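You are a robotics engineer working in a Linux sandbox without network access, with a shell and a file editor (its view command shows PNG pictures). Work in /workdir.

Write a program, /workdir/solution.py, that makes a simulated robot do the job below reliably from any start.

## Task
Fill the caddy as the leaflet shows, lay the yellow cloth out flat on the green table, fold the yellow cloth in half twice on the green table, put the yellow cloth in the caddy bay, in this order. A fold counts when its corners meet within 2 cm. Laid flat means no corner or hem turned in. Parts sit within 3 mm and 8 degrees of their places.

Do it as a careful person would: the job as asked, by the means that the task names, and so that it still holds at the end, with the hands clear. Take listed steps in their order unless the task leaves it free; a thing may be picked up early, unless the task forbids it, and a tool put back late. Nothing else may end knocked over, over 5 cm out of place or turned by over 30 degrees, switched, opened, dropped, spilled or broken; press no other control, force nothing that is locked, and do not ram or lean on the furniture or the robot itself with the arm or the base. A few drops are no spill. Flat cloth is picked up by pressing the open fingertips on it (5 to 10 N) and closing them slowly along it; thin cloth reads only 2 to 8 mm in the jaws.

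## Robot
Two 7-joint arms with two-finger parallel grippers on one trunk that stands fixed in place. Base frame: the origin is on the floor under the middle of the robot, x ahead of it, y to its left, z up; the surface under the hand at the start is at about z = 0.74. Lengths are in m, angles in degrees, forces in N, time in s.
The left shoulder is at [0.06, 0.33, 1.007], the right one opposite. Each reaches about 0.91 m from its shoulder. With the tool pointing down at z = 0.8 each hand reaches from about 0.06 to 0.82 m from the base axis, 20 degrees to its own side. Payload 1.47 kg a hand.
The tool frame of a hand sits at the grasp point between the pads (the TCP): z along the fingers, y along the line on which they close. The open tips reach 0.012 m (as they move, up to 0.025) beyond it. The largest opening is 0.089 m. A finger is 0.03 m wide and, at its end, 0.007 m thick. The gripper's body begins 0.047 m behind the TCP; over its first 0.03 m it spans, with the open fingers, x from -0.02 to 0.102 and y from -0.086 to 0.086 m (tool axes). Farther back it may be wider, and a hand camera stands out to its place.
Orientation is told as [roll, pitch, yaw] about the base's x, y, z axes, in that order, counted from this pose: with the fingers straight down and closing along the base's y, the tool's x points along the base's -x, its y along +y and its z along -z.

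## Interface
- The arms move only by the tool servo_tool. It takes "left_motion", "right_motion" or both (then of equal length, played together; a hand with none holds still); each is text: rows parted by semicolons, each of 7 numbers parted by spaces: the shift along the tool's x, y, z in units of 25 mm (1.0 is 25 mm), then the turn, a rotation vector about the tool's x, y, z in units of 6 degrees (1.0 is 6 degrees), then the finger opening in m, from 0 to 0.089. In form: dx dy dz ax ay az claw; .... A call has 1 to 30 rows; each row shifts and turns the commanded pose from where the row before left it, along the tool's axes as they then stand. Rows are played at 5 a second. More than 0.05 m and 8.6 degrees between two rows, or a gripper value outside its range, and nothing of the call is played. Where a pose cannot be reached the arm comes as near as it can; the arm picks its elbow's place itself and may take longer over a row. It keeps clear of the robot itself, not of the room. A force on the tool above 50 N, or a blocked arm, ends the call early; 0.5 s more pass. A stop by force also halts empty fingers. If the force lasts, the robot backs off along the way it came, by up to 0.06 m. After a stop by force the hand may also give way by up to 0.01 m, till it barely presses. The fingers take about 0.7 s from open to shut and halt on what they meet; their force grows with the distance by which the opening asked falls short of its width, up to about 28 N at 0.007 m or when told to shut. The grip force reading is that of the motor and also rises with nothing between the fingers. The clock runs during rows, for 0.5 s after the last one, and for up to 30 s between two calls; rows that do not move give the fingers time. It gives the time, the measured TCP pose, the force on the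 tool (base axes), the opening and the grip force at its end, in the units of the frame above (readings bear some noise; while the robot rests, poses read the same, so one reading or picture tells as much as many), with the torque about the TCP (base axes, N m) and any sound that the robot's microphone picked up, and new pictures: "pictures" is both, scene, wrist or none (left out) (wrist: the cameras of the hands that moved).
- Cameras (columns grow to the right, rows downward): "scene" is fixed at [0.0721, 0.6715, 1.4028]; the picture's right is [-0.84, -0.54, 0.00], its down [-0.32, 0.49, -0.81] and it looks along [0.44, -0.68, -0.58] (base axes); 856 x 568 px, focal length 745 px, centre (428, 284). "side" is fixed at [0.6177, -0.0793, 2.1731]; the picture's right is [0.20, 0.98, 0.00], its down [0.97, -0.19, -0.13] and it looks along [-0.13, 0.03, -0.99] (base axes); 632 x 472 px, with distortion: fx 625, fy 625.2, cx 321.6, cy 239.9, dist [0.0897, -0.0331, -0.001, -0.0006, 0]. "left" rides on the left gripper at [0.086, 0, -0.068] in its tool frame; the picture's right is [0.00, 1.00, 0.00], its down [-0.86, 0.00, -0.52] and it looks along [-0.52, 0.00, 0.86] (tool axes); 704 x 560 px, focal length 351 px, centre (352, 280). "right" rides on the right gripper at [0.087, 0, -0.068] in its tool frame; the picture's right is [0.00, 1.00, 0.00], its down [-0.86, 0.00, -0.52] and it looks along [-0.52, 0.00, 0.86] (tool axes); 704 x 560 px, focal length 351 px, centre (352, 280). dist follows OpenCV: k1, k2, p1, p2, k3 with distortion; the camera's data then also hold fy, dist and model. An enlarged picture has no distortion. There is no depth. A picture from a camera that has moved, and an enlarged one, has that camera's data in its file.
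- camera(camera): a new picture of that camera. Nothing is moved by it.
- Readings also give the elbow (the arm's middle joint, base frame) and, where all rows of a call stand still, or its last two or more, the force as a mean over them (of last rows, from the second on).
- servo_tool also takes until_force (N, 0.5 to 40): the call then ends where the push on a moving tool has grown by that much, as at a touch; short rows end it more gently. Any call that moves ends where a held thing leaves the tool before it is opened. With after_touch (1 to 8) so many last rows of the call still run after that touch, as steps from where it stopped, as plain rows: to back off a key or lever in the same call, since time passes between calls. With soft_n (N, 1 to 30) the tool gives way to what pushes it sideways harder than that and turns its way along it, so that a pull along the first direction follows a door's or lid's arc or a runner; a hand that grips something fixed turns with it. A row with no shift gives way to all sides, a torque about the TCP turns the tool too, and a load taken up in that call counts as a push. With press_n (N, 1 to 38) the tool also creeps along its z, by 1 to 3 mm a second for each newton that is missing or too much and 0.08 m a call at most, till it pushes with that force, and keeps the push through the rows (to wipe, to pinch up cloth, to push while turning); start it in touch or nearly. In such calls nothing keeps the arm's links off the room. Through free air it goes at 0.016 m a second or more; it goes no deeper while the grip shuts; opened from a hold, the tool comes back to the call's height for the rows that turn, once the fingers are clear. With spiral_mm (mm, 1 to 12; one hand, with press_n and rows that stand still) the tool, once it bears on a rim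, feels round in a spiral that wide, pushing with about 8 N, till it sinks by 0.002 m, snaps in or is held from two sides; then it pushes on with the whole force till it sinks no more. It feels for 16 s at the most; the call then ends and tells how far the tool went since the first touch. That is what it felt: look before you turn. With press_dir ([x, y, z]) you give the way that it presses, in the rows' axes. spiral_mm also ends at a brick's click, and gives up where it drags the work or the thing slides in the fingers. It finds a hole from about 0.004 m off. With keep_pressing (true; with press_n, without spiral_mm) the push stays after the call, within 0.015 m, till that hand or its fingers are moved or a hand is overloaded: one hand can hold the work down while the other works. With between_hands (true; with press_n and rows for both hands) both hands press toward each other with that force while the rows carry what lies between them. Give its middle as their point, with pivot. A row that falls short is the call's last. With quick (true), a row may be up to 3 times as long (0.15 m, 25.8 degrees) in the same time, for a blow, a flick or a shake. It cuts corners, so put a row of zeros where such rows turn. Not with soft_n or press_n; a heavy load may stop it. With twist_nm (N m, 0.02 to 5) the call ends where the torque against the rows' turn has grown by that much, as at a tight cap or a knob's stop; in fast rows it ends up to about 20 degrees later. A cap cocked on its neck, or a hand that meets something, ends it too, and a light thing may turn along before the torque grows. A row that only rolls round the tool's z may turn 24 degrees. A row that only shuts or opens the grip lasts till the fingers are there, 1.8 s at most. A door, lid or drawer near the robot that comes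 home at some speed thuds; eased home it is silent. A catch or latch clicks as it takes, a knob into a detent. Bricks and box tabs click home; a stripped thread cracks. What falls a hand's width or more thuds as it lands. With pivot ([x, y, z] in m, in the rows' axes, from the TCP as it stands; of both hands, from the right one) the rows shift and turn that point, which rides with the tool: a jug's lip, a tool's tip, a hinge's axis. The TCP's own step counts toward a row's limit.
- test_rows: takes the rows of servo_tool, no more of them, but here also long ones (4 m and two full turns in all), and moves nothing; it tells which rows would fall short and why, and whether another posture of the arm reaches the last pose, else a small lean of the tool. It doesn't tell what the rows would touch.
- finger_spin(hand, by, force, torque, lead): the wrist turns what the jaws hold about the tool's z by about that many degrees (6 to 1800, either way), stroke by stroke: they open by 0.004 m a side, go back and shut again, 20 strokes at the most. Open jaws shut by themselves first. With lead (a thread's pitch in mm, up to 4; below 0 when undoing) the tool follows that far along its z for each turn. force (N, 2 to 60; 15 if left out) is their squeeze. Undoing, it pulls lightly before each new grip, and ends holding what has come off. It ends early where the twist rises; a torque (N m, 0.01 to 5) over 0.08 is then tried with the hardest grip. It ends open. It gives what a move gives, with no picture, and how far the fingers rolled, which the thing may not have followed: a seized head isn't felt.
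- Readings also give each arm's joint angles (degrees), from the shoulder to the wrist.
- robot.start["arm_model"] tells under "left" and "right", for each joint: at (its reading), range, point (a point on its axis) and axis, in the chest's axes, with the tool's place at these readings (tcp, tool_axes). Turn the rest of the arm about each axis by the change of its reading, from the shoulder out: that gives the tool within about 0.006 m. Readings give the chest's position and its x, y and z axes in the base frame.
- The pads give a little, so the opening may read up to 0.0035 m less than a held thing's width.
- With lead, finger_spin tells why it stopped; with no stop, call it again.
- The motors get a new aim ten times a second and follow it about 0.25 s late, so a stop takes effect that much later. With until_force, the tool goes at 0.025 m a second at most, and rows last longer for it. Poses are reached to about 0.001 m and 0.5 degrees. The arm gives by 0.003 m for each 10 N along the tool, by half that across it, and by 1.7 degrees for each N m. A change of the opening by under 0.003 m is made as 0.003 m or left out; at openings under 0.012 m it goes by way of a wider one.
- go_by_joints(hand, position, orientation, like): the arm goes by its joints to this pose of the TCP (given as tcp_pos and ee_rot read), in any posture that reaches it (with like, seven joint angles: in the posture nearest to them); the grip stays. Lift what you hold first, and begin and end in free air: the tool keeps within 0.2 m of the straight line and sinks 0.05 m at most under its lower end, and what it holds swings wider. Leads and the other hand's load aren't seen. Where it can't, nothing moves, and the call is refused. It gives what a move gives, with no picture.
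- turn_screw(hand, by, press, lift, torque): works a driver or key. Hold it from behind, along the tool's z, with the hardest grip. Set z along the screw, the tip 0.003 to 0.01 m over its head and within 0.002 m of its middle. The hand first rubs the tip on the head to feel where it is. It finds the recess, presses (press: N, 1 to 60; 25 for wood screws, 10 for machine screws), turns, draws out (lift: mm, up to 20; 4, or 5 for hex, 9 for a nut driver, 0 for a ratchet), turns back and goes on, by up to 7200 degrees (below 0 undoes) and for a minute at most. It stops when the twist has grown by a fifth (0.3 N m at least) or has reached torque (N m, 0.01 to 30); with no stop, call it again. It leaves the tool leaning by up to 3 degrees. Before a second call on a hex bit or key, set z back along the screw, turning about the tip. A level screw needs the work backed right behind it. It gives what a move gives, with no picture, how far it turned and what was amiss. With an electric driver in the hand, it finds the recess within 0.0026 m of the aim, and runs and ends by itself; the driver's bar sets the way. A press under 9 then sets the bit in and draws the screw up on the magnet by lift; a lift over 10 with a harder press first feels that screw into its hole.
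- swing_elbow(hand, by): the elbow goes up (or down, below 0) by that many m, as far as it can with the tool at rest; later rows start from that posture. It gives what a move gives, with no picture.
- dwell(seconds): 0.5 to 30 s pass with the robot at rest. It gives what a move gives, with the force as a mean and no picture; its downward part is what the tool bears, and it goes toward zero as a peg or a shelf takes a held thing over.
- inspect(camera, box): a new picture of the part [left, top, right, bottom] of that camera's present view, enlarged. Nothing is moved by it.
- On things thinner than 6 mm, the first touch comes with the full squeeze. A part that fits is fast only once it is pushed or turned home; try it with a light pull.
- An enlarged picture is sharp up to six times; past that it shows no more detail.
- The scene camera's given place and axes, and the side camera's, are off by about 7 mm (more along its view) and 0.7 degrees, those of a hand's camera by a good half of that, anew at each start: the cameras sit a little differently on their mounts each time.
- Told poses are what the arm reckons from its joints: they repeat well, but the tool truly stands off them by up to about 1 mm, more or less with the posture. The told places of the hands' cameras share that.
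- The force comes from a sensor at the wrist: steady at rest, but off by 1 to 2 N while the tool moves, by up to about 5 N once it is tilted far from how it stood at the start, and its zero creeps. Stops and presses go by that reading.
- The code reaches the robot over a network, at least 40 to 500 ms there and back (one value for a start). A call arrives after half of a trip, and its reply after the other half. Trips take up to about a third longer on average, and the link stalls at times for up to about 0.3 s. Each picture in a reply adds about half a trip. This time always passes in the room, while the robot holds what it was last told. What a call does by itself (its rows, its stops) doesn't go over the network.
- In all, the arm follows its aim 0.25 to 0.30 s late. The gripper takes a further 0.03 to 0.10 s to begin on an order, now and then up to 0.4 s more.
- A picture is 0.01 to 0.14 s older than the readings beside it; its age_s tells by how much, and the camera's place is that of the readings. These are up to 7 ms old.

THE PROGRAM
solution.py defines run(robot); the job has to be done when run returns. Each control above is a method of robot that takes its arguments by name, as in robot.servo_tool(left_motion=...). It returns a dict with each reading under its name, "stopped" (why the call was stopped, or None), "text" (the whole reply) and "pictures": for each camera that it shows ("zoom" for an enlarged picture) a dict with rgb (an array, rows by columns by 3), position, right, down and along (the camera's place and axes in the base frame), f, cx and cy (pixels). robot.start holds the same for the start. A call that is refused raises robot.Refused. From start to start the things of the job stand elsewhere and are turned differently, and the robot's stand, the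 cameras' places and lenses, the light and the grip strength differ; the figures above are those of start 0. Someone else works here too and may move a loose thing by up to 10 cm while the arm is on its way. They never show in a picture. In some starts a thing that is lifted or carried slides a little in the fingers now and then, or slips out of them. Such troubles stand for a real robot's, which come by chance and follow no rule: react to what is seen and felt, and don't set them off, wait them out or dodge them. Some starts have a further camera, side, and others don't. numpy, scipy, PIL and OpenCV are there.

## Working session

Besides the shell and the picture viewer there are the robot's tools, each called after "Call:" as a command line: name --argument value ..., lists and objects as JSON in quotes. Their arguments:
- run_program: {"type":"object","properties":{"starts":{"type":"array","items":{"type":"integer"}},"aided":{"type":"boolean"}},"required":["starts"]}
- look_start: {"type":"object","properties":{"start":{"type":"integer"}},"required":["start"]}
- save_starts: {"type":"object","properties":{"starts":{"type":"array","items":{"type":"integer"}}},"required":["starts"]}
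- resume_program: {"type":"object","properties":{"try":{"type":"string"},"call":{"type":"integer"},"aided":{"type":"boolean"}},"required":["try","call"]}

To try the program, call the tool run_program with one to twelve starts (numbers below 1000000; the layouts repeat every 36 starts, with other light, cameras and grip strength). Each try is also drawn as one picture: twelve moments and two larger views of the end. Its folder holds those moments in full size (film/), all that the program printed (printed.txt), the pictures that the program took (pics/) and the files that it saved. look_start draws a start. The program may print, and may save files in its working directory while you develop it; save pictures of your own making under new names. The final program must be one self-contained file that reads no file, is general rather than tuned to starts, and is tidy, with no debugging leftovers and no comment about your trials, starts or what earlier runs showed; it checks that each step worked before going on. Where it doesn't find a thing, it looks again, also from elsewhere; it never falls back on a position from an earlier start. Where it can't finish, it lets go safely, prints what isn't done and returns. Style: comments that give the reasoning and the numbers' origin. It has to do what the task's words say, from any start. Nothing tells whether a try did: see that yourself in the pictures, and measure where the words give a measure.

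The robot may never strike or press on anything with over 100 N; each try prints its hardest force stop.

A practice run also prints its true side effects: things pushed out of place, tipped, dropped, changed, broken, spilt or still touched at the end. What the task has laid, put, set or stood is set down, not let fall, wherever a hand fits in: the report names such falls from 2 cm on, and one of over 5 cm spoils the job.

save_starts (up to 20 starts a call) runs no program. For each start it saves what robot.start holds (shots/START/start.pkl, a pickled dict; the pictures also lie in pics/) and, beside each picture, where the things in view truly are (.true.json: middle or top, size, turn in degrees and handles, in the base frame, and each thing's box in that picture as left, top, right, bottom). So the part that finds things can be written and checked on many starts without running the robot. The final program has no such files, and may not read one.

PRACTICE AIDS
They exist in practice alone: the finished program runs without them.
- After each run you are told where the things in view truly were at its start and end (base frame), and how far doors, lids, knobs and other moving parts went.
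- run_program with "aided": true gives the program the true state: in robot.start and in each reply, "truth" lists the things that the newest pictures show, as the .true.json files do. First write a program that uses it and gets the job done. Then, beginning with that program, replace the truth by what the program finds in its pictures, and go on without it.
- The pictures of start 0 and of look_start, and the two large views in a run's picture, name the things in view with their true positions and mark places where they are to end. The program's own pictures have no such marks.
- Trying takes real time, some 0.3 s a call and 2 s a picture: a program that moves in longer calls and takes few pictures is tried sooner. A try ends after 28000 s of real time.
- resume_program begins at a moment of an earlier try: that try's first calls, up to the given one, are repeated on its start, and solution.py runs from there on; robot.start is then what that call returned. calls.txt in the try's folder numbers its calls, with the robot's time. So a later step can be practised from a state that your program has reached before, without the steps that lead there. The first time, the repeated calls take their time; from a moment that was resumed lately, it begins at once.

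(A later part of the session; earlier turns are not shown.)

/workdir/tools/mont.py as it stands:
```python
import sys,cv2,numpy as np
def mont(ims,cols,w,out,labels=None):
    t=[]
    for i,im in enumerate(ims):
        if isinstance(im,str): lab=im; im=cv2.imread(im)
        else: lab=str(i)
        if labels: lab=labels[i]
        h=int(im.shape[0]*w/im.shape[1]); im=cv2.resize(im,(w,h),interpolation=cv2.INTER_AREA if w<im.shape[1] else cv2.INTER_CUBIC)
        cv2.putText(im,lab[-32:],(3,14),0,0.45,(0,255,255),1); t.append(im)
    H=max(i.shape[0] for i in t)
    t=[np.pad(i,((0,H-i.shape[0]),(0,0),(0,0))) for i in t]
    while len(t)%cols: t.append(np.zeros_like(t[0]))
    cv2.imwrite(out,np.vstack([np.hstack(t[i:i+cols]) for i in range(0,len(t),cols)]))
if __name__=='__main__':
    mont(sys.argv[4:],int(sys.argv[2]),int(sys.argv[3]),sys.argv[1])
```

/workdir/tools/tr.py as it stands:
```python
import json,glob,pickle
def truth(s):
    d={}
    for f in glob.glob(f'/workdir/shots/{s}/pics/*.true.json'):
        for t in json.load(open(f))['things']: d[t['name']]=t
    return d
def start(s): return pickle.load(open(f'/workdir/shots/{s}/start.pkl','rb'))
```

Call:
run_program --starts '[109,112,113,117,120,124,126,130,132,137,140,142]'

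```text
start 109: the program ran to its end; ended at 850 s after 501 calls; force stops 0; side effects: none; picture: runs/055_start109/film.png
truly, at the start (base frame, m): black cream jar middle [0.573, -0.269, 0.765], turned -172.0 degrees; brown cream jar middle [0.263, -0.174, 0.765], turned 69.0 degrees; red cream jar middle [0.678, -0.154, 0.765], turned 44.0 degrees; round dauber middle [0.604, -0.111, 0.775], turned 142.0 degrees; small cleaner bottle middle [0.417, -0.189, 0.796], turned -79.0 degrees; proofing spray can middle [0.48, -0.108, 0.801], turned 58.0 degrees; suede rubber pack middle [0.312, -0.285, 0.77], turned -115.0 degrees; lace pack middle [0.336, -0.127, 0.776], turned -49.0 degrees; yellow cloth middle [0.51, 0.366, 0.76], its own corners [[0.557, 0.44, 0.741], [0.567, 0.345, 0.741], [0.588, 0.327, 0.741], [0.411, 0.408, 0.741]], 21% lying open; green table top [0.57, 0.23, 0.74], turned -90.0 degrees; caddy bay top [0.372, 0.09, 0.746], turned -90.0 degrees; wooden caddy middle [0.43, 0.09, 0.758], turned -90.0 degrees
truly, at the end (base frame, m): black cream jar middle [0.492, 0.182, 0.781], turned -91.0 degrees; brown cream jar middle [0.492, 0.12, 0.781], turned -144.0 degrees; red cream jar middle [0.493, 0.058, 0.781], turned 41.0 degrees; round dauber middle [0.493, -0.003, 0.791], turned 141.0 degrees; small cleaner bottle middle [0.555, 0.182, 0.806], turned -74.0 degrees; proofing spray can middle [0.555, 0.12, 0.811], turned 56.0 degrees; suede rubber pack middle [0.554, 0.059, 0.78], turned 90.0 degrees; lace pack middle [0.553, -0.002, 0.786], turned -90.0 degrees; yellow cloth middle [0.368, 0.093, 0.75], its own corners [[0.437, 0.023, 0.751], [0.438, 0.02, 0.753], [0.441, 0.031, 0.755], [0.434, 0.019, 0.747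]], 27% lying open; green table top [0.57, 0.23, 0.74], turned -90.0 degrees; caddy bay top [0.373, 0.09, 0.746], turned -90.0 degrees
 219 s: red jar: stopped in row 3 (right hand): the held thing left the tool; the commanded pose is now the measured one
 231 s: red jar: it is not where it was
 299 s: 8 of 8 parts are in the caddy
 578 s: the cloth lies flat
 850 s: the caddy is filled, and the cloth lies folded in its bay

start 112: the program ran to its end; ended at 752 s after 448 calls; force stops 0; side effects: none; picture: runs/055_start112/film.png
truly, at the start (base frame, m): black cream jar middle [0.709, -0.33, 0.765], turned 37.0 degrees; brown cream jar middle [0.546, -0.434, 0.765], turned -55.0 degrees; red cream jar middle [0.545, -0.255, 0.765], turned 145.0 degrees; round dauber middle [0.456, -0.385, 0.775], turned 169.0 degrees; small cleaner bottle middle [0.335, -0.383, 0.796], turned -45.0 degrees; proofing spray can middle [0.455, -0.264, 0.801], turned -47.0 degrees; suede rubber pack middle [0.38, -0.258, 0.77], turned -13.0 degrees; lace pack middle [0.345, -0.331, 0.776], turned 2.0 degrees; yellow cloth middle [0.448, 0.281, 0.762], its own corners [[0.52, 0.339, 0.758], [0.501, 0.234, 0.743], [0.492, 0.206, 0.741], [0.376, 0.383, 0.747]], 21% lying open; green table top [0.62, 0.08, 0.74], turned -90.0 degrees; caddy bay top [0.422, -0.06, 0.746], turned -90.0 degrees; wooden caddy middle [0.48, -0.06, 0.758], turned -90.0 degrees
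truly, at the end (base frame, m): black cream jar middle [0.543, 0.032, 0.781], turned 138.0 degrees; brown cream jar middle [0.543, -0.03, 0.781], turned -145.0 degrees; red cream jar middle [0.543, -0.091, 0.781], turned -175.0 degrees; round dauber middle [0.543, -0.152, 0.791], turned 169.0 degrees; small cleaner bottle middle [0.604, 0.033, 0.806], turned -45.0 degrees; proofing spray can middle [0.604, -0.03, 0.811], turned -47.0 degrees; suede rubber pack middle [0.604, -0.09, 0.78], turned -90.0 degrees; lace pack middle [0.604, -0.152, 0.786], turned -90.0 degrees; yellow cloth middle [0.414, -0.062, 0.751], its own corners [[0.485, -0.129, 0.756], [0.487, -0.127, 0.755], [0.477, -0.14, 0.75], [0.483, -0.135, 0.749]], 26% lying open; green table top [0.62, 0.08, 0.74], turned -90.0 degrees; caddy bay top [0.422, -0.06, 0.746], turned -90.0 degrees
 154 s: black jar: it is not where it was
 258 s: 8 of 8 parts are in the caddy
 557 s: the cloth lies flat
 752 s: the caddy is filled, and the cloth lies folded in its bay

start 113: the program ran to its end; ended at 828 s after 427 calls; force stops 0; side effects: none; picture: runs/055_start113/film.png
truly, at the start (base frame, m): black cream jar middle [0.695, -0.332, 0.765], turned 79.0 degrees; brown cream jar middle [0.456, -0.431, 0.765], turned -20.0 degrees; red cream jar middle [0.603, -0.27, 0.765], turned 91.0 degrees; round dauber middle [0.542, -0.231, 0.775], turned -157.0 degrees; small cleaner bottle middle [0.643, -0.436, 0.796], turned 141.0 degrees; proofing spray can middle [0.514, -0.35, 0.801], turned 164.0 degrees; suede rubber pack middle [0.742, -0.225, 0.77], turned -158.0 degrees; lace pack middle [0.552, -0.413, 0.776], turned 95.0 degrees; yellow cloth middle [0.675, 0.236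, 0.763], its own corners [[0.73, 0.307, 0.746], [0.732, 0.189, 0.741], [0.727, 0.159, 0.741], [0.584, 0.315, 0.749]], 22% lying open; green table top [0.72, 0.08, 0.74], turned -90.0 degrees; caddy bay top [0.522, -0.06, 0.746], turned -90.0 degrees; wooden caddy middle [0.58, -0.06, 0.758], turned -90.0 degrees
truly, at the end (base frame, m): black cream jar middle [0.642, 0.032, 0.781], turned 159.0 degrees; brown cream jar middle [0.643, -0.029, 0.781], turned 30.0 degrees; red cream jar middle [0.643, -0.09, 0.781], turned 130.0 degrees; round dauber middle [0.642, -0.152, 0.791], turned -158.0 degrees; small cleaner bottle middle [0.705, 0.033, 0.806], turned 122.0 degrees; proofing spray can middle [0.704, -0.029, 0.811], turned 163.0 degrees; suede rubber pack middle [0.704, -0.092, 0.78], turned 90.0 degrees; lace pack middle [0.704, -0.152, 0.786], turned 90.0 degrees; yellow cloth middle [0.517, -0.06, 0.75], its own corners [[0.586, -0.13, 0.751], [0.586, -0.13, 0.752], [0.589, -0.122, 0.758], [0.583, -0.131, 0.749]], 26% lying open; green table top [0.72, 0.08, 0.74], turned -90.0 degrees; caddy bay top [0.522, -0.06, 0.746], turned -90.0 degrees
 297 s: 8 of 8 parts are in the caddy
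 612 s: the cloth lies flat
 828 s: the caddy is filled, and the cloth lies folded in its bay

start 117: the program ran to its end; ended at 763 s after 467 calls; force stops 0; side effects: none; picture: runs/055_start117/film.png
truly, at the start (base frame, m): black cream jar middle [0.748, -0.237, 0.765], turned 86.0 degrees; brown cream jar middle [0.658, -0.453, 0.765], turned -49.0 degrees; red cream jar middle [0.658, -0.248, 0.765], turned 110.0 degrees; round dauber middle [0.771, -0.301, 0.775], turned -47.0 degrees; small cleaner bottle middle [0.558, -0.254, 0.796], turned 173.0 degrees; proofing spray can middle [0.45, -0.28, 0.801], turned -63.0 degrees; suede rubber pack middle [0.566, -0.339, 0.77], turned -10.0 degrees; lace pack middle [0.573, -0.427, 0.776], turned 3.0 degrees; yellow cloth middle [0.634, 0.314, 0.763], its own corners [[0.69, 0.388, 0.743], [0.685, 0.294, 0.742], [0.716, 0.273, 0.741], [0.522, 0.326, 0.741]], 21% lying open; green table top [0.72, 0.08, 0.74], turned -90.0 degrees; caddy bay top [0.522, -0.06, 0.746], turned -90.0 degrees; wooden caddy middle [0.58, -0.06, 0.758], turned -90.0 degrees
truly, at the end (base frame, m): black cream jar middle [0.643, 0.033, 0.781], turned 166.0 degrees; brown cream jar middle [0.642, -0.03, 0.781], turned 1.0 degrees; red cream jar middle [0.643, -0.091, 0.781], turned 150.0 degrees; round dauber middle [0.642, -0.152, 0.791], turned -47.0 degrees; small cleaner bottle middle [0.704, 0.033, 0.806], turned 152.0 degrees; proofing spray can middle [0.704, -0.029, 0.811], turned -63.0 degrees; suede rubber pack middle [0.704, -0.09, 0.78], turned -90.0 degrees; lace pack middle [0.704, -0.152, 0.786], turned -89.0 degrees; yellow cloth middle [0.515, -0.059, 0.749], its own corners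 [[0.585, -0.124, 0.753], [0.583, -0.129, 0.751], [0.583, -0.133, 0.749], [0.584, -0.133, 0.747]], 26% lying open; green table top [0.72, 0.08, 0.74], turned -90.0 degrees; caddy bay top [0.522, -0.06, 0.746], turned -90.0 degrees
 242 s: 8 of 8 parts are in the caddy
 555 s: the cloth lies flat
 763 s: the caddy is filled, and the cloth lies folded in its bay

start 120: the program ran to its end; ended at 2098 s after 1142 calls; force stops 0; side effects: none; picture: runs/055_start120/film.png
truly, at the start (base frame, m): black cream jar middle [0.804, -0.425, 0.765], turned 168.0 degrees; brown cream jar middle [0.54, -0.301, 0.765], turned 88.0 degrees; red cream jar middle [0.636, -0.335, 0.765], turned 30.0 degrees; round dauber middle [0.474, -0.336, 0.775], turned -173.0 degrees; small cleaner bottle middle [0.404, -0.414, 0.796], turned -71.0 degrees; proofing spray can middle [0.554, -0.459, 0.801], turned -133.0 degrees; suede rubber pack middle [0.46, -0.446, 0.77], turned 75.0 degrees; lace pack middle [0.703, -0.272, 0.776], turned 176.0 degrees; yellow cloth middle [0.628, 0.207, 0.759], its own corners [[0.697, 0.29, 0.748], [0.675, 0.187, 0.741], [0.687, 0.128, 0.742], [0.52, 0.276, 0.741]], 27% lying open; green table top [0.67, 0.03, 0.74], turned -90.0 degrees; caddy bay top [0.472, -0.11, 0.746], turned -90.0 degrees; wooden caddy middle [0.53, -0.11, 0.758], turned -90.0 degrees
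truly, at the end (base frame, m): black cream jar middle [0.593, -0.017, 0.781], turned 138.0 degrees; brown cream jar middle [0.593, -0.079, 0.781], turned 98.0 degrees; red cream jar middle [0.593, -0.14, 0.781], turned 70.0 degrees; round dauber middle [0.592, -0.202, 0.791], turned -173.0 degrees; small cleaner bottle middle [0.654, -0.018, 0.806], turned -70.0 degrees; proofing spray can middle [0.653, -0.079, 0.811], turned -133.0 degrees; suede rubber pack middle [0.654, -0.141, 0.78], turned -90.0 degrees; lace pack middle [0.655, -0.203, 0.786], turned 90.0 degrees; yellow cloth middle [0.467, -0.11, 0.75], its own corners [[0.537, -0.182, 0.748], [0.536, -0.178, 0.75], [0.537, -0.174, 0.755], [0.536, -0.182, 0.747]], 25% lying open; green table top [0.67, 0.03, 0.74], turned -90.0 degrees; caddy bay top [0.472, -0.11, 0.746], turned -90.0 degrees
 271 s: 8 of 8 parts are in the caddy
 740 s: the cloth lies flat
 833 s: the corners of the second fold do not meet
 994 s: stopped in row 18 (right hand): the held thing left the tool; the commanded pose is now the measured one
1435 s: the cloth lies flat
1556 s: the corners of the second fold do not meet
1893 s: the cloth lies flat
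2098 s: the caddy is filled, and the cloth lies folded in its bay

start 124: the program ran to its end; ended at 571 s after 362 calls; force stops 0; side effects: none; picture: runs/055_start124/film.png
truly, at the start (base frame, m): black cream jar middle [0.62, -0.311, 0.765], turned 138.0 degrees; brown cream jar middle [0.313, -0.379, 0.765], turned -138.0 degrees; red cream jar middle [0.526, -0.342, 0.765], turned 27.0 degrees; round dauber middle [0.496, -0.411, 0.775], turned 161.0 degrees; small cleaner bottle middle [0.62, -0.107, 0.796], turned -67.0 degrees; proofing spray can middle [0.348, -0.241, 0.801], turned -41.0 degrees; suede rubber pack middle [0.577, -0.187, 0.77], turned -162.0 degrees; lace pack middle [0.463, -0.207, 0.776], turned -102.0 degrees; yellow cloth middle [0.432, 0.283, 0.761], its own corners [[0.475, 0.357, 0.751], [0.493, 0.262, 0.741], [0.501, 0.239, 0.754], [0.307, 0.302, 0.741]], 22% lying open; green table top [0.57, 0.13, 0.74], turned -90.0 degrees; caddy bay top [0.372, -0.01, 0.746], turned -90.0 degrees; wooden caddy middle [0.43, -0.01, 0.758], turned -90.0 degrees; leaflet middle [0.762, -0.034, 0.873], turned -90.0 degrees
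truly, at the end (base frame, m): black cream jar middle [0.493, 0.082, 0.781], turned -142.0 degrees; brown cream jar middle [0.493, 0.021, 0.781], turned -38.0 degrees; red cream jar middle [0.493, -0.04, 0.781], turned 67.0 degrees; round dauber middle [0.493, -0.102, 0.791], turned 161.0 degrees; small cleaner bottle middle [0.555, 0.081, 0.806], turned -68.0 degrees; proofing spray can middle [0.554, 0.02, 0.811], turned -42.0 degrees; suede rubber pack middle [0.554, -0.04, 0.78], turned 90.0 degrees; lace pack middle [0.554, -0.103, 0.786], turned -90.0 degrees; yellow cloth middle [0.365, 0.002, 0.749], its own corners [[0.433, -0.076, 0.749], [0.435, -0.063, 0.752], [0.427, -0.075, 0.747], [0.429, -0.073, 0.748]], 26% lying open; green table top [0.57, 0.13, 0.74], turned -90.0 degrees; caddy bay top [0.373, -0.01, 0.746], turned -90.0 degrees
 225 s: 8 of 8 parts are in the caddy
 389 s: the cloth lies flat
 571 s: the caddy is filled, and the cloth lies folded in its bay

start 126: the program ran to its end; ended at 1936 s after 991 calls; force stops 0; side effects: none; picture: runs/055_start126/film.png
truly, at the start (base frame, m): black cream jar middle [0.702, -0.314, 0.765], turned -52.0 degrees; brown cream jar middle [0.448, -0.282, 0.765], turned -150.0 degrees; red cream jar middle [0.782, -0.307, 0.765], turned -115.0 degrees; round dauber middle [0.542, -0.376, 0.775], turned 40.0 degrees; small cleaner bottle middle [0.52, -0.282, 0.796], turned 10.0 degrees; proofing spray can middle [0.713, -0.434, 0.801], turned -7.0 degrees; suede rubber pack middle [0.634, -0.413, 0.77], turned 62.0 degrees; lace pack middle [0.581, -0.524, 0.776], turned -21.0 degrees; yellow cloth middle [0.629, 0.224, 0.759], its own corners [[0.699, 0.254,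 0.765], [0.668, 0.183, 0.741], [0.684, 0.146, 0.741], [0.577, 0.329, 0.741]], 22% lying open; green table top [0.72, 0.03, 0.74], turned -90.0 degrees; caddy bay top [0.522, -0.11, 0.746], turned -90.0 degrees; wooden caddy middle [0.58, -0.11, 0.758], turned -90.0 degrees
truly, at the end (base frame, m): black cream jar middle [0.642, -0.018, 0.781], turned 28.0 degrees; brown cream jar middle [0.643, -0.08, 0.781], turned -151.0 degrees; red cream jar middle [0.643, -0.142, 0.781], turned -75.0 degrees; round dauber middle [0.642, -0.201, 0.791], turned 40.0 degrees; small cleaner bottle middle [0.705, -0.018, 0.806], turned 8.0 degrees; proofing spray can middle [0.704, -0.08, 0.811], turned -7.0 degrees; suede rubber pack middle [0.704, -0.142, 0.78], turned -90.0 degrees; lace pack middle [0.704, -0.202, 0.786], turned -90.0 degrees; yellow cloth middle [0.519, -0.111, 0.751], its own corners [[0.585, -0.187, 0.747], [0.572, -0.171, 0.747], [0.586, -0.175, 0.754], [0.59, -0.175, 0.752]], 26% lying open; green table top [0.72, 0.03, 0.74], turned -90.0 degrees; caddy bay top [0.522, -0.11, 0.746], turned -90.0 degrees
 215 s: brown jar: it is not where it was
 299 s: 8 of 8 parts are in the caddy
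 576 s: the cloth lies flat
 784 s: the cloth's corners have come apart in the bay
1058 s: the cloth lies flat
1248 s: the cloth's corners have come apart in the bay
1724 s: the cloth lies flat
1936 s: the caddy is filled, and the cloth lies folded in its bay

start 130: the program ran to its end; ended at 757 s after 416 calls; force stops 0; side effects: none; picture: runs/055_start130/film.png
truly, at the start (base frame, m): black cream jar middle [0.585, -0.49, 0.765], turned -153.0 degrees; brown cream jar middle [0.725, -0.497, 0.765], turned 105.0 degrees; red cream jar middle [0.623, -0.572, 0.765], turned -126.0 degrees; round dauber middle [0.512, -0.527, 0.775], turned -57.0 degrees; small cleaner bottle middle [0.662, -0.658, 0.796], turned -3.0 degrees; proofing spray can middle [0.822, -0.448, 0.801], turned -92.0 degrees; suede rubber pack middle [0.603, -0.695, 0.77], turned -98.0 degrees; lace pack middle [0.547, -0.618, 0.776], turned 26.0 degrees; yellow cloth middle [0.606, 0.038, 0.762], its own corners [[0.681, 0.099, 0.759], [0.646, -0.002, 0.741], [0.658, -0.017, 0.748], [0.503, 0.117, 0.741]], 21% lying open; green table top [0.77, -0.17, 0.74], turned -90.0 degrees; caddy bay top [0.572, -0.31, 0.746], turned -90.0 degrees; wooden caddy middle [0.63, -0.31, 0.758], turned -90.0 degrees
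truly, at the end (base frame, m): black cream jar middle [0.696, -0.217, 0.781], turned -74.0 degrees; brown cream jar middle [0.695, -0.278, 0.781], turned 127.0 degrees; red cream jar middle [0.695, -0.339, 0.781], turned -87.0 degrees; round dauber middle [0.693, -0.4, 0.791], turned -57.0 degrees; small cleaner bottle middle [0.758, -0.218, 0.806], turned -3.0 degrees; proofing spray can middle [0.757, -0.279, 0.811], turned -73.0 degrees; suede rubber pack middle [0.755, -0.339, 0.78], turned 89.0 degrees; lace pack middle [0.754, -0.401, 0.786], turned 89.0 degrees; yellow cloth middle [0.584, -0.286, 0.75], its own corners [[0.653, -0.355, 0.749], [0.655, -0.355, 0.751], [0.652, -0.351, 0.759], [0.656, -0.356, 0.747]], 26% lying open; green table top [0.77, -0.17, 0.74], turned -90.0 degrees; caddy bay top [0.575, -0.306, 0.746], turned -91.0 degrees
 222 s: brown jar: it is not where it was
 311 s: 8 of 8 parts are in the caddy
 533 s: the cloth lies flat
 757 s: the caddy is filled, and the cloth lies folded in its bay

start 132: the program ran to its end; ended at 677 s after 391 calls; force stops 0; side effects: none; picture: runs/055_start132/film.png
truly, at the start (base frame, m): black cream jar middle [0.789, -0.265, 0.765], turned 133.0 degrees; brown cream jar middle [0.389, -0.227, 0.765], turned -92.0 degrees; red cream jar middle [0.378, -0.135, 0.765], turned 68.0 degrees; round dauber middle [0.547, -0.195, 0.775], turned 102.0 degrees; small cleaner bottle middle [0.621, -0.143, 0.796], turned 103.0 degrees; proofing spray can middle [0.407, -0.337, 0.801], turned 54.0 degrees; suede rubber pack middle [0.575, -0.323, 0.77], turned 0.0 degrees; lace pack middle [0.453, -0.156, 0.776], turned -151.0 degrees; yellow cloth middle [0.541, 0.348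, 0.763], its own corners [[0.621, 0.357, 0.767], [0.576, 0.298, 0.741], [0.576, 0.291, 0.752], [0.47, 0.448, 0.741]], 21% lying open; green table top [0.67, 0.18, 0.74], turned -90.0 degrees; caddy bay top [0.472, 0.04, 0.746], turned -90.0 degrees; wooden caddy middle [0.53, 0.04, 0.758], turned -90.0 degrees
truly, at the end (base frame, m): black cream jar middle [0.592, 0.132, 0.781], turned 143.0 degrees; brown cream jar middle [0.593, 0.07, 0.781], turned -42.0 degrees; red cream jar middle [0.593, 0.01, 0.781], turned 107.0 degrees; round dauber middle [0.592, -0.052, 0.791], turned 102.0 degrees; small cleaner bottle middle [0.654, 0.133, 0.806], turned 103.0 degrees; proofing spray can middle [0.655, 0.072, 0.811], turned 54.0 degrees; suede rubber pack middle [0.654, 0.01, 0.78], turned -90.0 degrees; lace pack middle [0.654, -0.051, 0.786], turned 90.0 degrees; yellow cloth middle [0.463, 0.051, 0.75], its own corners [[0.527, -0.029, 0.75], [0.528, -0.026, 0.749], [0.525, -0.028, 0.747], [0.532, -0.011, 0.756]], 26% lying open; green table top [0.67, 0.18, 0.74], turned -90.0 degrees; caddy bay top [0.473, 0.04, 0.746], turned -90.0 degrees
 268 s: 8 of 8 parts are in the caddy
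 472 s: the cloth lies flat
 676 s: the caddy is filled, and the cloth lies folded in its bay

start 137: the program ran to its end; ended at 1188 s after 771 calls; force stops 0; side effects: none; picture: runs/055_start137/film.png
truly, at the start (base frame, m): black cream jar middle [0.779, -0.397, 0.765], turned 149.0 degrees; brown cream jar middle [0.521, -0.452, 0.765], turned -72.0 degrees; red cream jar middle [0.554, -0.534, 0.765], turned 7.0 degrees; round dauber middle [0.598, -0.386, 0.775], turned 52.0 degrees; small cleaner bottle middle [0.576, -0.606, 0.796], turned 82.0 degrees; proofing spray can middle [0.756, -0.494, 0.801], turned -158.0 degrees; suede rubber pack middle [0.425, -0.405, 0.77], turned 76.0 degrees; lace pack middle [0.358, -0.479, 0.776], turned 53.0 degrees; yellow cloth middle [0.538, 0.152, 0.761], its own corners [[0.639, 0.181, 0.761], [0.58, 0.102, 0.743], [0.574, 0.086, 0.741], [0.479, 0.257, 0.741]], 23% lying open; green table top [0.67, -0.07, 0.74], turned -90.0 degrees; caddy bay top [0.472, -0.21, 0.746], turned -90.0 degrees; wooden caddy middle [0.53, -0.21, 0.758], turned -90.0 degrees
truly, at the end (base frame, m): black cream jar middle [0.592, -0.118, 0.781], turned 40.0 degrees; brown cream jar middle [0.593, -0.179, 0.781], turned -42.0 degrees; red cream jar middle [0.593, -0.241, 0.781], turned 54.0 degrees; round dauber middle [0.592, -0.302, 0.791], turned 53.0 degrees; small cleaner bottle middle [0.655, -0.118, 0.806], turned 82.0 degrees; proofing spray can middle [0.654, -0.18, 0.811], turned -158.0 degrees; suede rubber pack middle [0.654, -0.241, 0.78], turned -90.0 degrees; lace pack middle [0.653, -0.303, 0.786], turned 90.0 degrees; yellow cloth middle [0.471, -0.216, 0.75], its own corners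 [[0.537, -0.29, 0.755], [0.53, -0.282, 0.747], [0.538, -0.278, 0.76], [0.536, -0.287, 0.764]], 27% lying open; green table top [0.67, -0.07, 0.74], turned -90.0 degrees; caddy bay top [0.472, -0.21, 0.746], turned -90.0 degrees
 167 s: black jar: it was not found
 184 s: black jar: it was not found
 199 s: black jar: it was not found
 251 s: black jar: it was not found
 267 s: black jar: it was not found
 374 s: 8 of 8 parts are in the caddy
 572 s: the cloth lies flat
 735 s: the cloth's corners have come apart in the bay
1028 s: the cloth lies flat
1188 s: the caddy is filled, and the cloth lies folded in its bay

start 140: the program ran to its end; ended at 617 s after 355 calls; force stops 0; side effects: none; picture: runs/055_start140/film.png
truly, at the start (base frame, m): black cream jar middle [0.839, -0.334, 0.765], turned 25.0 degrees; brown cream jar middle [0.637, -0.324, 0.765], turned -114.0 degrees; red cream jar middle [0.483, -0.365, 0.765], turned 21.0 degrees; round dauber middle [0.665, -0.235, 0.775], turned 143.0 degrees; small cleaner bottle middle [0.58, -0.211, 0.796], turned 49.0 degrees; proofing spray can middle [0.748, -0.24, 0.801], turned -146.0 degrees; suede rubber pack middle [0.672, -0.407, 0.77], turned -102.0 degrees; lace pack middle [0.5, -0.267, 0.776], turned -67.0 degrees; yellow cloth middle [0.625, 0.32, 0.759], its own corners [[0.703, 0.343, 0.759], [0.649, 0.287, 0.741], [0.668, 0.262, 0.741], [0.555, 0.417, 0.741]], 21% lying open; green table top [0.77, 0.13, 0.74], turned -90.0 degrees; caddy bay top [0.572, -0.01, 0.746], turned -90.0 degrees; wooden caddy middle [0.63, -0.01, 0.758], turned -90.0 degrees; leaflet middle [0.95, -0.04, 0.873], turned -91.0 degrees
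truly, at the end (base frame, m): black cream jar middle [0.694, 0.081, 0.781], turned 35.0 degrees; brown cream jar middle [0.693, 0.019, 0.781], turned -54.0 degrees; red cream jar middle [0.693, -0.041, 0.781], turned 60.0 degrees; round dauber middle [0.692, -0.103, 0.791], turned 143.0 degrees; small cleaner bottle middle [0.754, 0.081, 0.806], turned 32.0 degrees; proofing spray can middle [0.755, 0.019, 0.811], turned -156.0 degrees; suede rubber pack middle [0.755, -0.042, 0.78], turned 89.0 degrees; lace pack middle [0.753, -0.104, 0.786], turned -91.0 degrees; yellow cloth middle [0.57, -0.009, 0.75], its own corners [[0.636, -0.083, 0.759], [0.639, -0.072, 0.757], [0.637, -0.087, 0.752], [0.619, -0.082, 0.749]], 27% lying open; green table top [0.77, 0.13, 0.74], turned -90.0 degrees; caddy bay top [0.573, -0.011, 0.746], turned -90.0 degrees
 256 s: 8 of 8 parts are in the caddy
 418 s: the cloth lies flat
 617 s: the caddy is filled, and the cloth lies folded in its bay

start 142: the program ran to its end; ended at 701 s after 447 calls; force stops 0; side effects: none; picture: runs/055_start142/film.png
truly, at the start (base frame, m): black cream jar middle [0.675, -0.253, 0.765], turned -73.0 degrees; brown cream jar middle [0.537, -0.247, 0.765], turned 93.0 degrees; red cream jar middle [0.753, -0.193, 0.765], turned -123.0 degrees; round dauber middle [0.404, -0.263, 0.775], turned 174.0 degrees; small cleaner bottle middle [0.604, -0.174, 0.796], turned -178.0 degrees; proofing spray can middle [0.631, -0.323, 0.801], turned 112.0 degrees; suede rubber pack middle [0.468, -0.179, 0.77], turned 109.0 degrees; lace pack middle [0.756, -0.315, 0.776], turned -125.0 degrees; yellow cloth middle [0.556, 0.308, 0.761], its own corners [[0.625, 0.353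, 0.752], [0.608, 0.272, 0.744], [0.621, 0.24, 0.741], [0.459, 0.374, 0.741]], 22% lying open; green table top [0.72, 0.13, 0.74], turned -90.0 degrees; caddy bay top [0.522, -0.01, 0.746], turned -90.0 degrees; wooden caddy middle [0.58, -0.01, 0.758], turned -90.0 degrees
truly, at the end (base frame, m): black cream jar middle [0.643, 0.082, 0.781], turned -63.0 degrees; brown cream jar middle [0.642, 0.021, 0.781], turned -7.0 degrees; red cream jar middle [0.642, -0.041, 0.781], turned -83.0 degrees; round dauber middle [0.642, -0.102, 0.791], turned 174.0 degrees; small cleaner bottle middle [0.705, 0.082, 0.806], turned 172.0 degrees; proofing spray can middle [0.705, 0.022, 0.811], turned 112.0 degrees; suede rubber pack middle [0.704, -0.04, 0.78], turned 90.0 degrees; lace pack middle [0.704, -0.102, 0.786], turned -90.0 degrees; yellow cloth middle [0.515, -0.013, 0.75], its own corners [[0.59, -0.075, 0.752], [0.587, -0.082, 0.749], [0.583, -0.085, 0.748], [0.586, -0.085, 0.747]], 25% lying open; green table top [0.72, 0.13, 0.74], turned -90.0 degrees; caddy bay top [0.522, -0.01, 0.746], turned -90.0 degrees
 147 s: black jar: it is not where it was
 242 s: 8 of 8 parts are in the caddy
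 503 s: the cloth lies flat
 701 s: the caddy is filled, and the cloth lies folded in its bay
```

```bash
cd /workdir; cat tools/endgap.py; python3 tools/endgap.py <<'E'
109 [[0.437, 0.023, 0.751], [0.438, 0.02, 0.753], [0.441, 0.031, 0.755], [0.434, 0.019, 0.747]]
112 [[0.485, -0.129, 0.756], [0.487, -0.127, 0.755], [0.477, -0.14, 0.75], [0.483, -0.135, 0.749]]
113 [[0.586, -0.13, 0.751], [0.586, -0.13, 0.752], [0.589, -0.122, 0.758], [0.583, -0.131, 0.749]]
117 [[0.585, -0.124, 0.753], [0.583, -0.129, 0.751], [0.583, -0.133, 0.749], [0.584, -0.133, 0.747]]
120 [[0.537, -0.182, 0.748], [0.536, -0.178, 0.75], [0.537, -0.174, 0.755], [0.536, -0.182, 0.747]]
124 [[0.433, -0.076, 0.749], [0.435, -0.063, 0.752], [0.427, -0.075, 0.747], [0.429, -0.073, 0.748]]
126 [[0.585, -0.187, 0.747], [0.572, -0.171, 0.747], [0.586, -0.175, 0.754], [0.59, -0.175, 0.752]]
130 [[0.653, -0.355, 0.749], [0.655, -0.355, 0.751], [0.652, -0.351, 0.759], [0.656, -0.356, 0.747]]
132 [[0.527, -0.029, 0.75], [0.528, -0.026, 0.749], [0.525, -0.028, 0.747], [0.532, -0.011, 0.756]]
137 [[0.537, -0.29, 0.755], [0.53, -0.282, 0.747], [0.538, -0.278, 0.76], [0.536, -0.287, 0.764]]
140 [[0.636, -0.083, 0.759], [0.639, -0.072, 0.757], [0.637, -0.087, 0.752], [0.619, -0.082, 0.749]]
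142 [[0.59, -0.075, 0.752], [0.587, -0.082, 0.749], [0.583, -0.085, 0.748], [0.586, -0.085, 0.747]]
E
ls runs/055_start126 runs/055_start126/film; ls runs/055_start126/pics | wc -l
```

```text
import numpy as np,sys
iu=np.triu_indices(4,1)
for l in sys.stdin:
    if not l.strip(): continue
    s,c=l.split(' ',1); c=np.array(eval(c)); print(s,'3D %.1f  2D %.1f'%(1000*np.linalg.norm(c[:,None]-c,axis=2)[iu].max(),1000*np.linalg.norm(c[:,None,:2]-c[:,:2],axis=2)[iu].max()),'z',((c[:,2]-.747)*1000).round())
109 3D 16.0  2D 13.9 z [4. 6. 8. 0.]
112 3D 17.1  2D 16.4 z [9. 8. 3. 2.]
113 3D 14.1  2D 10.8 z [ 4.  5. 11.  2.]
117 3D 10.9  2D 9.2 z [6. 4. 2. 0.]
120 3D 11.4  2D 8.1 z [1. 3. 8. 0.]
124 3D 15.3  2D 14.4 z [2. 5. 0. 1.]
126 3D 20.6  2D 20.6 z [0. 0. 7. 5.]
130 3D 13.6  2D 6.4 z [ 2.  4. 12.  0.]
132 3D 20.5  2D 18.7 z [3. 2. 0. 9.]
137 3D 18.7  2D 12.0 z [ 8.  0. 13. 17.]
140 3D 23.7  2D 22.4 z [12. 10.  5.  2.]
142 3D 12.8  2D 12.2 z [5. 2. 1. 0.]
runs/055_start126:
calls.txt
film
film.png
pics
printed.txt
solution.py

runs/055_start126/film:
00_0s.png
01_49s.png
02_99s.png
03_183s.png
04_284s.png
05_441s.png
06_638s.png
07_795s.png
08_983s.png
09_1281s.png
10_1576s.png
11_1936s.png
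268
```

```bash
cd /workdir; for s in 126 132 140; do ls runs/055_start$s/pics | tail -4; tail -22 runs/055_start$s/calls.txt | cut -c1-200; done; cat tools/seg.py; cat tools/sq.py
```

```text
979_left.json
979_left.png
987_left.json
987_left.png
970 1893.1 s servo_tool
971 1897.4 s servo_tool
972 1898.9 s servo_tool
973 1900.6 s servo_tool
974 1901.9 s servo_tool
975 1904.2 s servo_tool
976 1908.1 s go_by_joints
977 1909.8 s servo_tool
978 1910.1 s camera
979 1914.0 s go_by_joints
980 1916.3 s servo_tool
981 1918.5 s go_by_joints
982 1919.7 s servo_tool
983 1922.1 s servo_tool
984 1923.5 s servo_tool
985 1924.9 s servo_tool
986 1926.8 s servo_tool
987 1929.0 s servo_tool
988 1930.5 s servo_tool
989 1931.7 s servo_tool
990 1932.8 s servo_tool
991 1935.9 s go_by_joints
408_right.json
408_right.png
427_left.json
427_left.png
370 633.9 s servo_tool
371 640.5 s servo_tool
372 644.7 s servo_tool
373 646.1 s servo_tool
374 647.6 s servo_tool
375 648.8 s servo_tool
376 651.0 s servo_tool
377 654.6 s go_by_joints
378 656.2 s servo_tool
379 656.4 s camera
380 658.2 s servo_tool
381 659.9 s go_by_joints
382 661.1 s servo_tool
383 663.3 s servo_tool
384 664.6 s servo_tool
385 665.8 s servo_tool
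386 667.6 s servo_tool
387 669.4 s servo_tool
388 670.8 s servo_tool
389 672.0 s servo_tool
390 673.0 s servo_tool
391 676.5 s go_by_joints
369_right.json
369_right.png
389_left.json
389_left.png
333 579.6 s servo_tool
334 583.7 s servo_tool
335 585.0 s servo_tool
336 586.5 s servo_tool
337 587.6 s servo_tool
338 589.7 s servo_tool
339 593.4 s go_by_joints
340 595.3 s servo_tool
341 595.5 s camera
342 598.9 s go_by_joints
343 600.3 s servo_tool
344 602.4 s go_by_joints
345 603.5 s servo_tool
346 605.9 s servo_tool
347 607.2 s servo_tool
348 608.3 s servo_tool
349 610.2 s servo_tool
350 611.9 s servo_tool
351 613.2 s servo_tool
352 614.3 s servo_tool
353 615.2 s servo_tool
354 617.3 s go_by_joints
import sys,json,glob,time; sys.path.insert(0,'/workdir/tools')
for f in sorted(glob.glob('/workdir/src/[1-8]*.py')): exec(open(f).read())
from mont import mont
from tr import *
np.set_printoptions(precision=4,suppress=True,linewidth=170)
def load(png,**k):
    p=json.load(open(png[:-4]+'.json')); p['rgb']=cv2.imread(png)[...,::-1].copy(); return View(p,**k)
TN={'black jar':'black cream jar','brown jar':'brown cream jar','red jar':'red cream jar','dauber':'round dauber','cleaner bottle':'small cleaner bottle','spray can':'proofing spray can','suede pack':'suede rubber pack','lace pack':'lace pack'}
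import re
def shots_of(run):
    """[(call number, camera, png, following log lines)]"""
    L=open(f'{run}/log.txt').read().split('\n'); P=[p for p in sorted(glob.glob(f'{run}/pics/*.png'),key=lambda p:int(p.split('/')[-1].split('_')[0])) if '/000_' not in p]
    out=[]
    for i,l in enumerate(L):
        m=re.match(r'\s+#(\d+) \S+ (camera|inspec) camera=(\w+)',l)
        if m:
            j=i+1
            while j<len(L) and not L[j].startswith('  #'): j+=1
            out.append((int(m.group(1)),m.group(3),P[len(out)] if len(out)<len(P) else None,L[i+1:j]))
    return out
# folded squares of unaided tries: sq.py runprefix out
exec(open('/workdir/tools/seg.py').read())
import types
pre,out=sys.argv[1:3]; only=sys.argv[3:]
rows=[]
for run in sorted(glob.glob('runs/%s_start*'%pre),key=lambda r:int(r.split('start')[1])):
    s=int(run.split('start')[1])
    if only and str(s) not in only: continue
    C=np.array(truth(s%36)['wooden caddy']['centre'][:2]); b=types.SimpleNamespace(front=C[0]-0.21,caddy=Caddy(C,0))
    calls=[l.split() for l in open(run+'/calls.txt')]; cams=[c for c in calls if c[3] in('camera','inspect')]
    P=sorted([p for p in glob.glob(run+'/pics/*.png') if '/000_' not in p],key=lambda p:int(p.split('/')[-1].split('_')[0]))
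    for k,(p,c) in enumerate(zip(P,cams)):
        if float(c[1])<400 or 'scene' in p: continue
        j=json.load(open(p[:-4]+'.json'))
        if not 1.0<j['position'][2]<1.1: continue
        v=load(p)
        try: o=Outline(v,b,TABLE+0.005)
        except Exception: continue
        if not(0.019<o.area<0.025 and o.whole and o.quad()[1]<0.02): continue
        bay=b.caddy.in_bay(o.middle)>0
        if bay: o=Outline(v,b,BAY_FLOOR+0.005)
        q=corners_from(o,towards(0)); ang=heading(q[1]-q[0])
        if abs(wrap(ang,90))>20 and not bay: continue
        if not bay and o.points[:,0].min()<b.front+0.0 and abs(wrap(ang,90))>12: continue
        oc=OpenCorner(b,o,(1,-1) if bay else (1,1)); ex=np.linalg.norm(q-np.roll(q,-1,0),axis=1)-SIDE/2
        im=v.from_above(v.rgb,o.middle-0.095,(0.19,0.19),o.z,0.00075)[::-1,::-1].astype(np.float32)
        im=np.clip((im-im[100:150,100:150].mean((0,1)))*2.2+(170,140,60),0,255).astype(np.uint8).copy()
        cv2.putText(im,'%d %s %ss'%(s,'BAY' if bay else 'F2',c[1].split('.')[0]),(3,16),0,0.55,(255,255,255),2)
        cv2.putText(im,'M%.0f s%.0f '%(1000*oc.upper_shortfall(),1000*o.quad()[1])+','.join('%.0f'%(1000*e) for e in ex),(3,245),0,0.55,(255,255,255),2)
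        rows.append(im); print(s,c[0],c[1],p.split('/')[-1],file=sys.stderr)
n=7; rows+=[rows[0]*0]*(-len(rows)%n)
cv2.imwrite(out,np.vstack([np.hstack(rows[i:i+n]) for i in range(0,len(rows),n)])[...,::-1])
```

View /workdir/runs/055_start140/film.png

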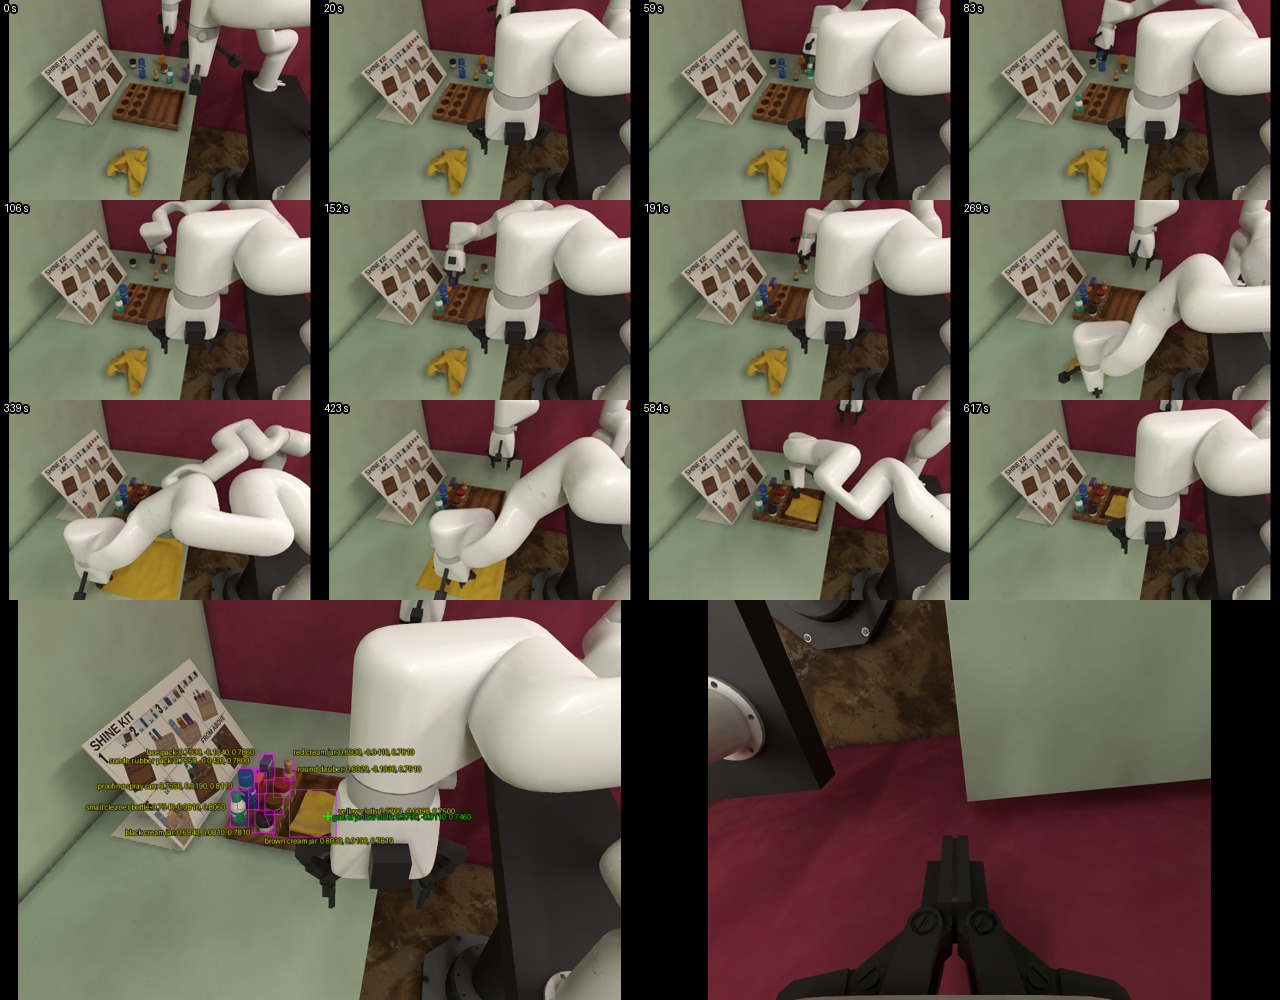

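```bash
cd /workdir; python3 tools/sq.py 055 v/sq55.png
```

```text
109 447 746.3 497_left.png
109 489 828.8 541_left.png
112 394 648.1 443_left.png
112 436 730.2 487_left.png
113 372 713.8 420_left.png
113 414 801.8 464_left.png
117 412 658.2 461_left.png
117 454 738.9 506_left.png
120 854 1555.7 917_left.png
120 1087 1989.6 1154_left.png
120 1129 2073.4 1197_left.png
124 308 470.9 351_left.png
124 350 553.0 396_left.png
126 382 693.7 430_left.png
126 424 784.7 474_left.png
126 607 1156.9 665_left.png
126 649 1248.0 708_left.png
126 936 1819.3 1002_left.png
126 978 1910.1 1045_left.png
130 361 649.0 406_left.png
130 404 737.0 452_right.png
132 337 575.5 383_left.png
132 379 656.4 427_left.png
137 456 657.8 506_left.png
137 498 735.3 550_left.png
137 727 1111.8 787_left.png
137 769 1184.3 830_left.png
140 299 506.6 344_left.png
140 341 595.5 389_left.png
142 393 596.5 441_left.png
142 435 680.1 485_left.png
```

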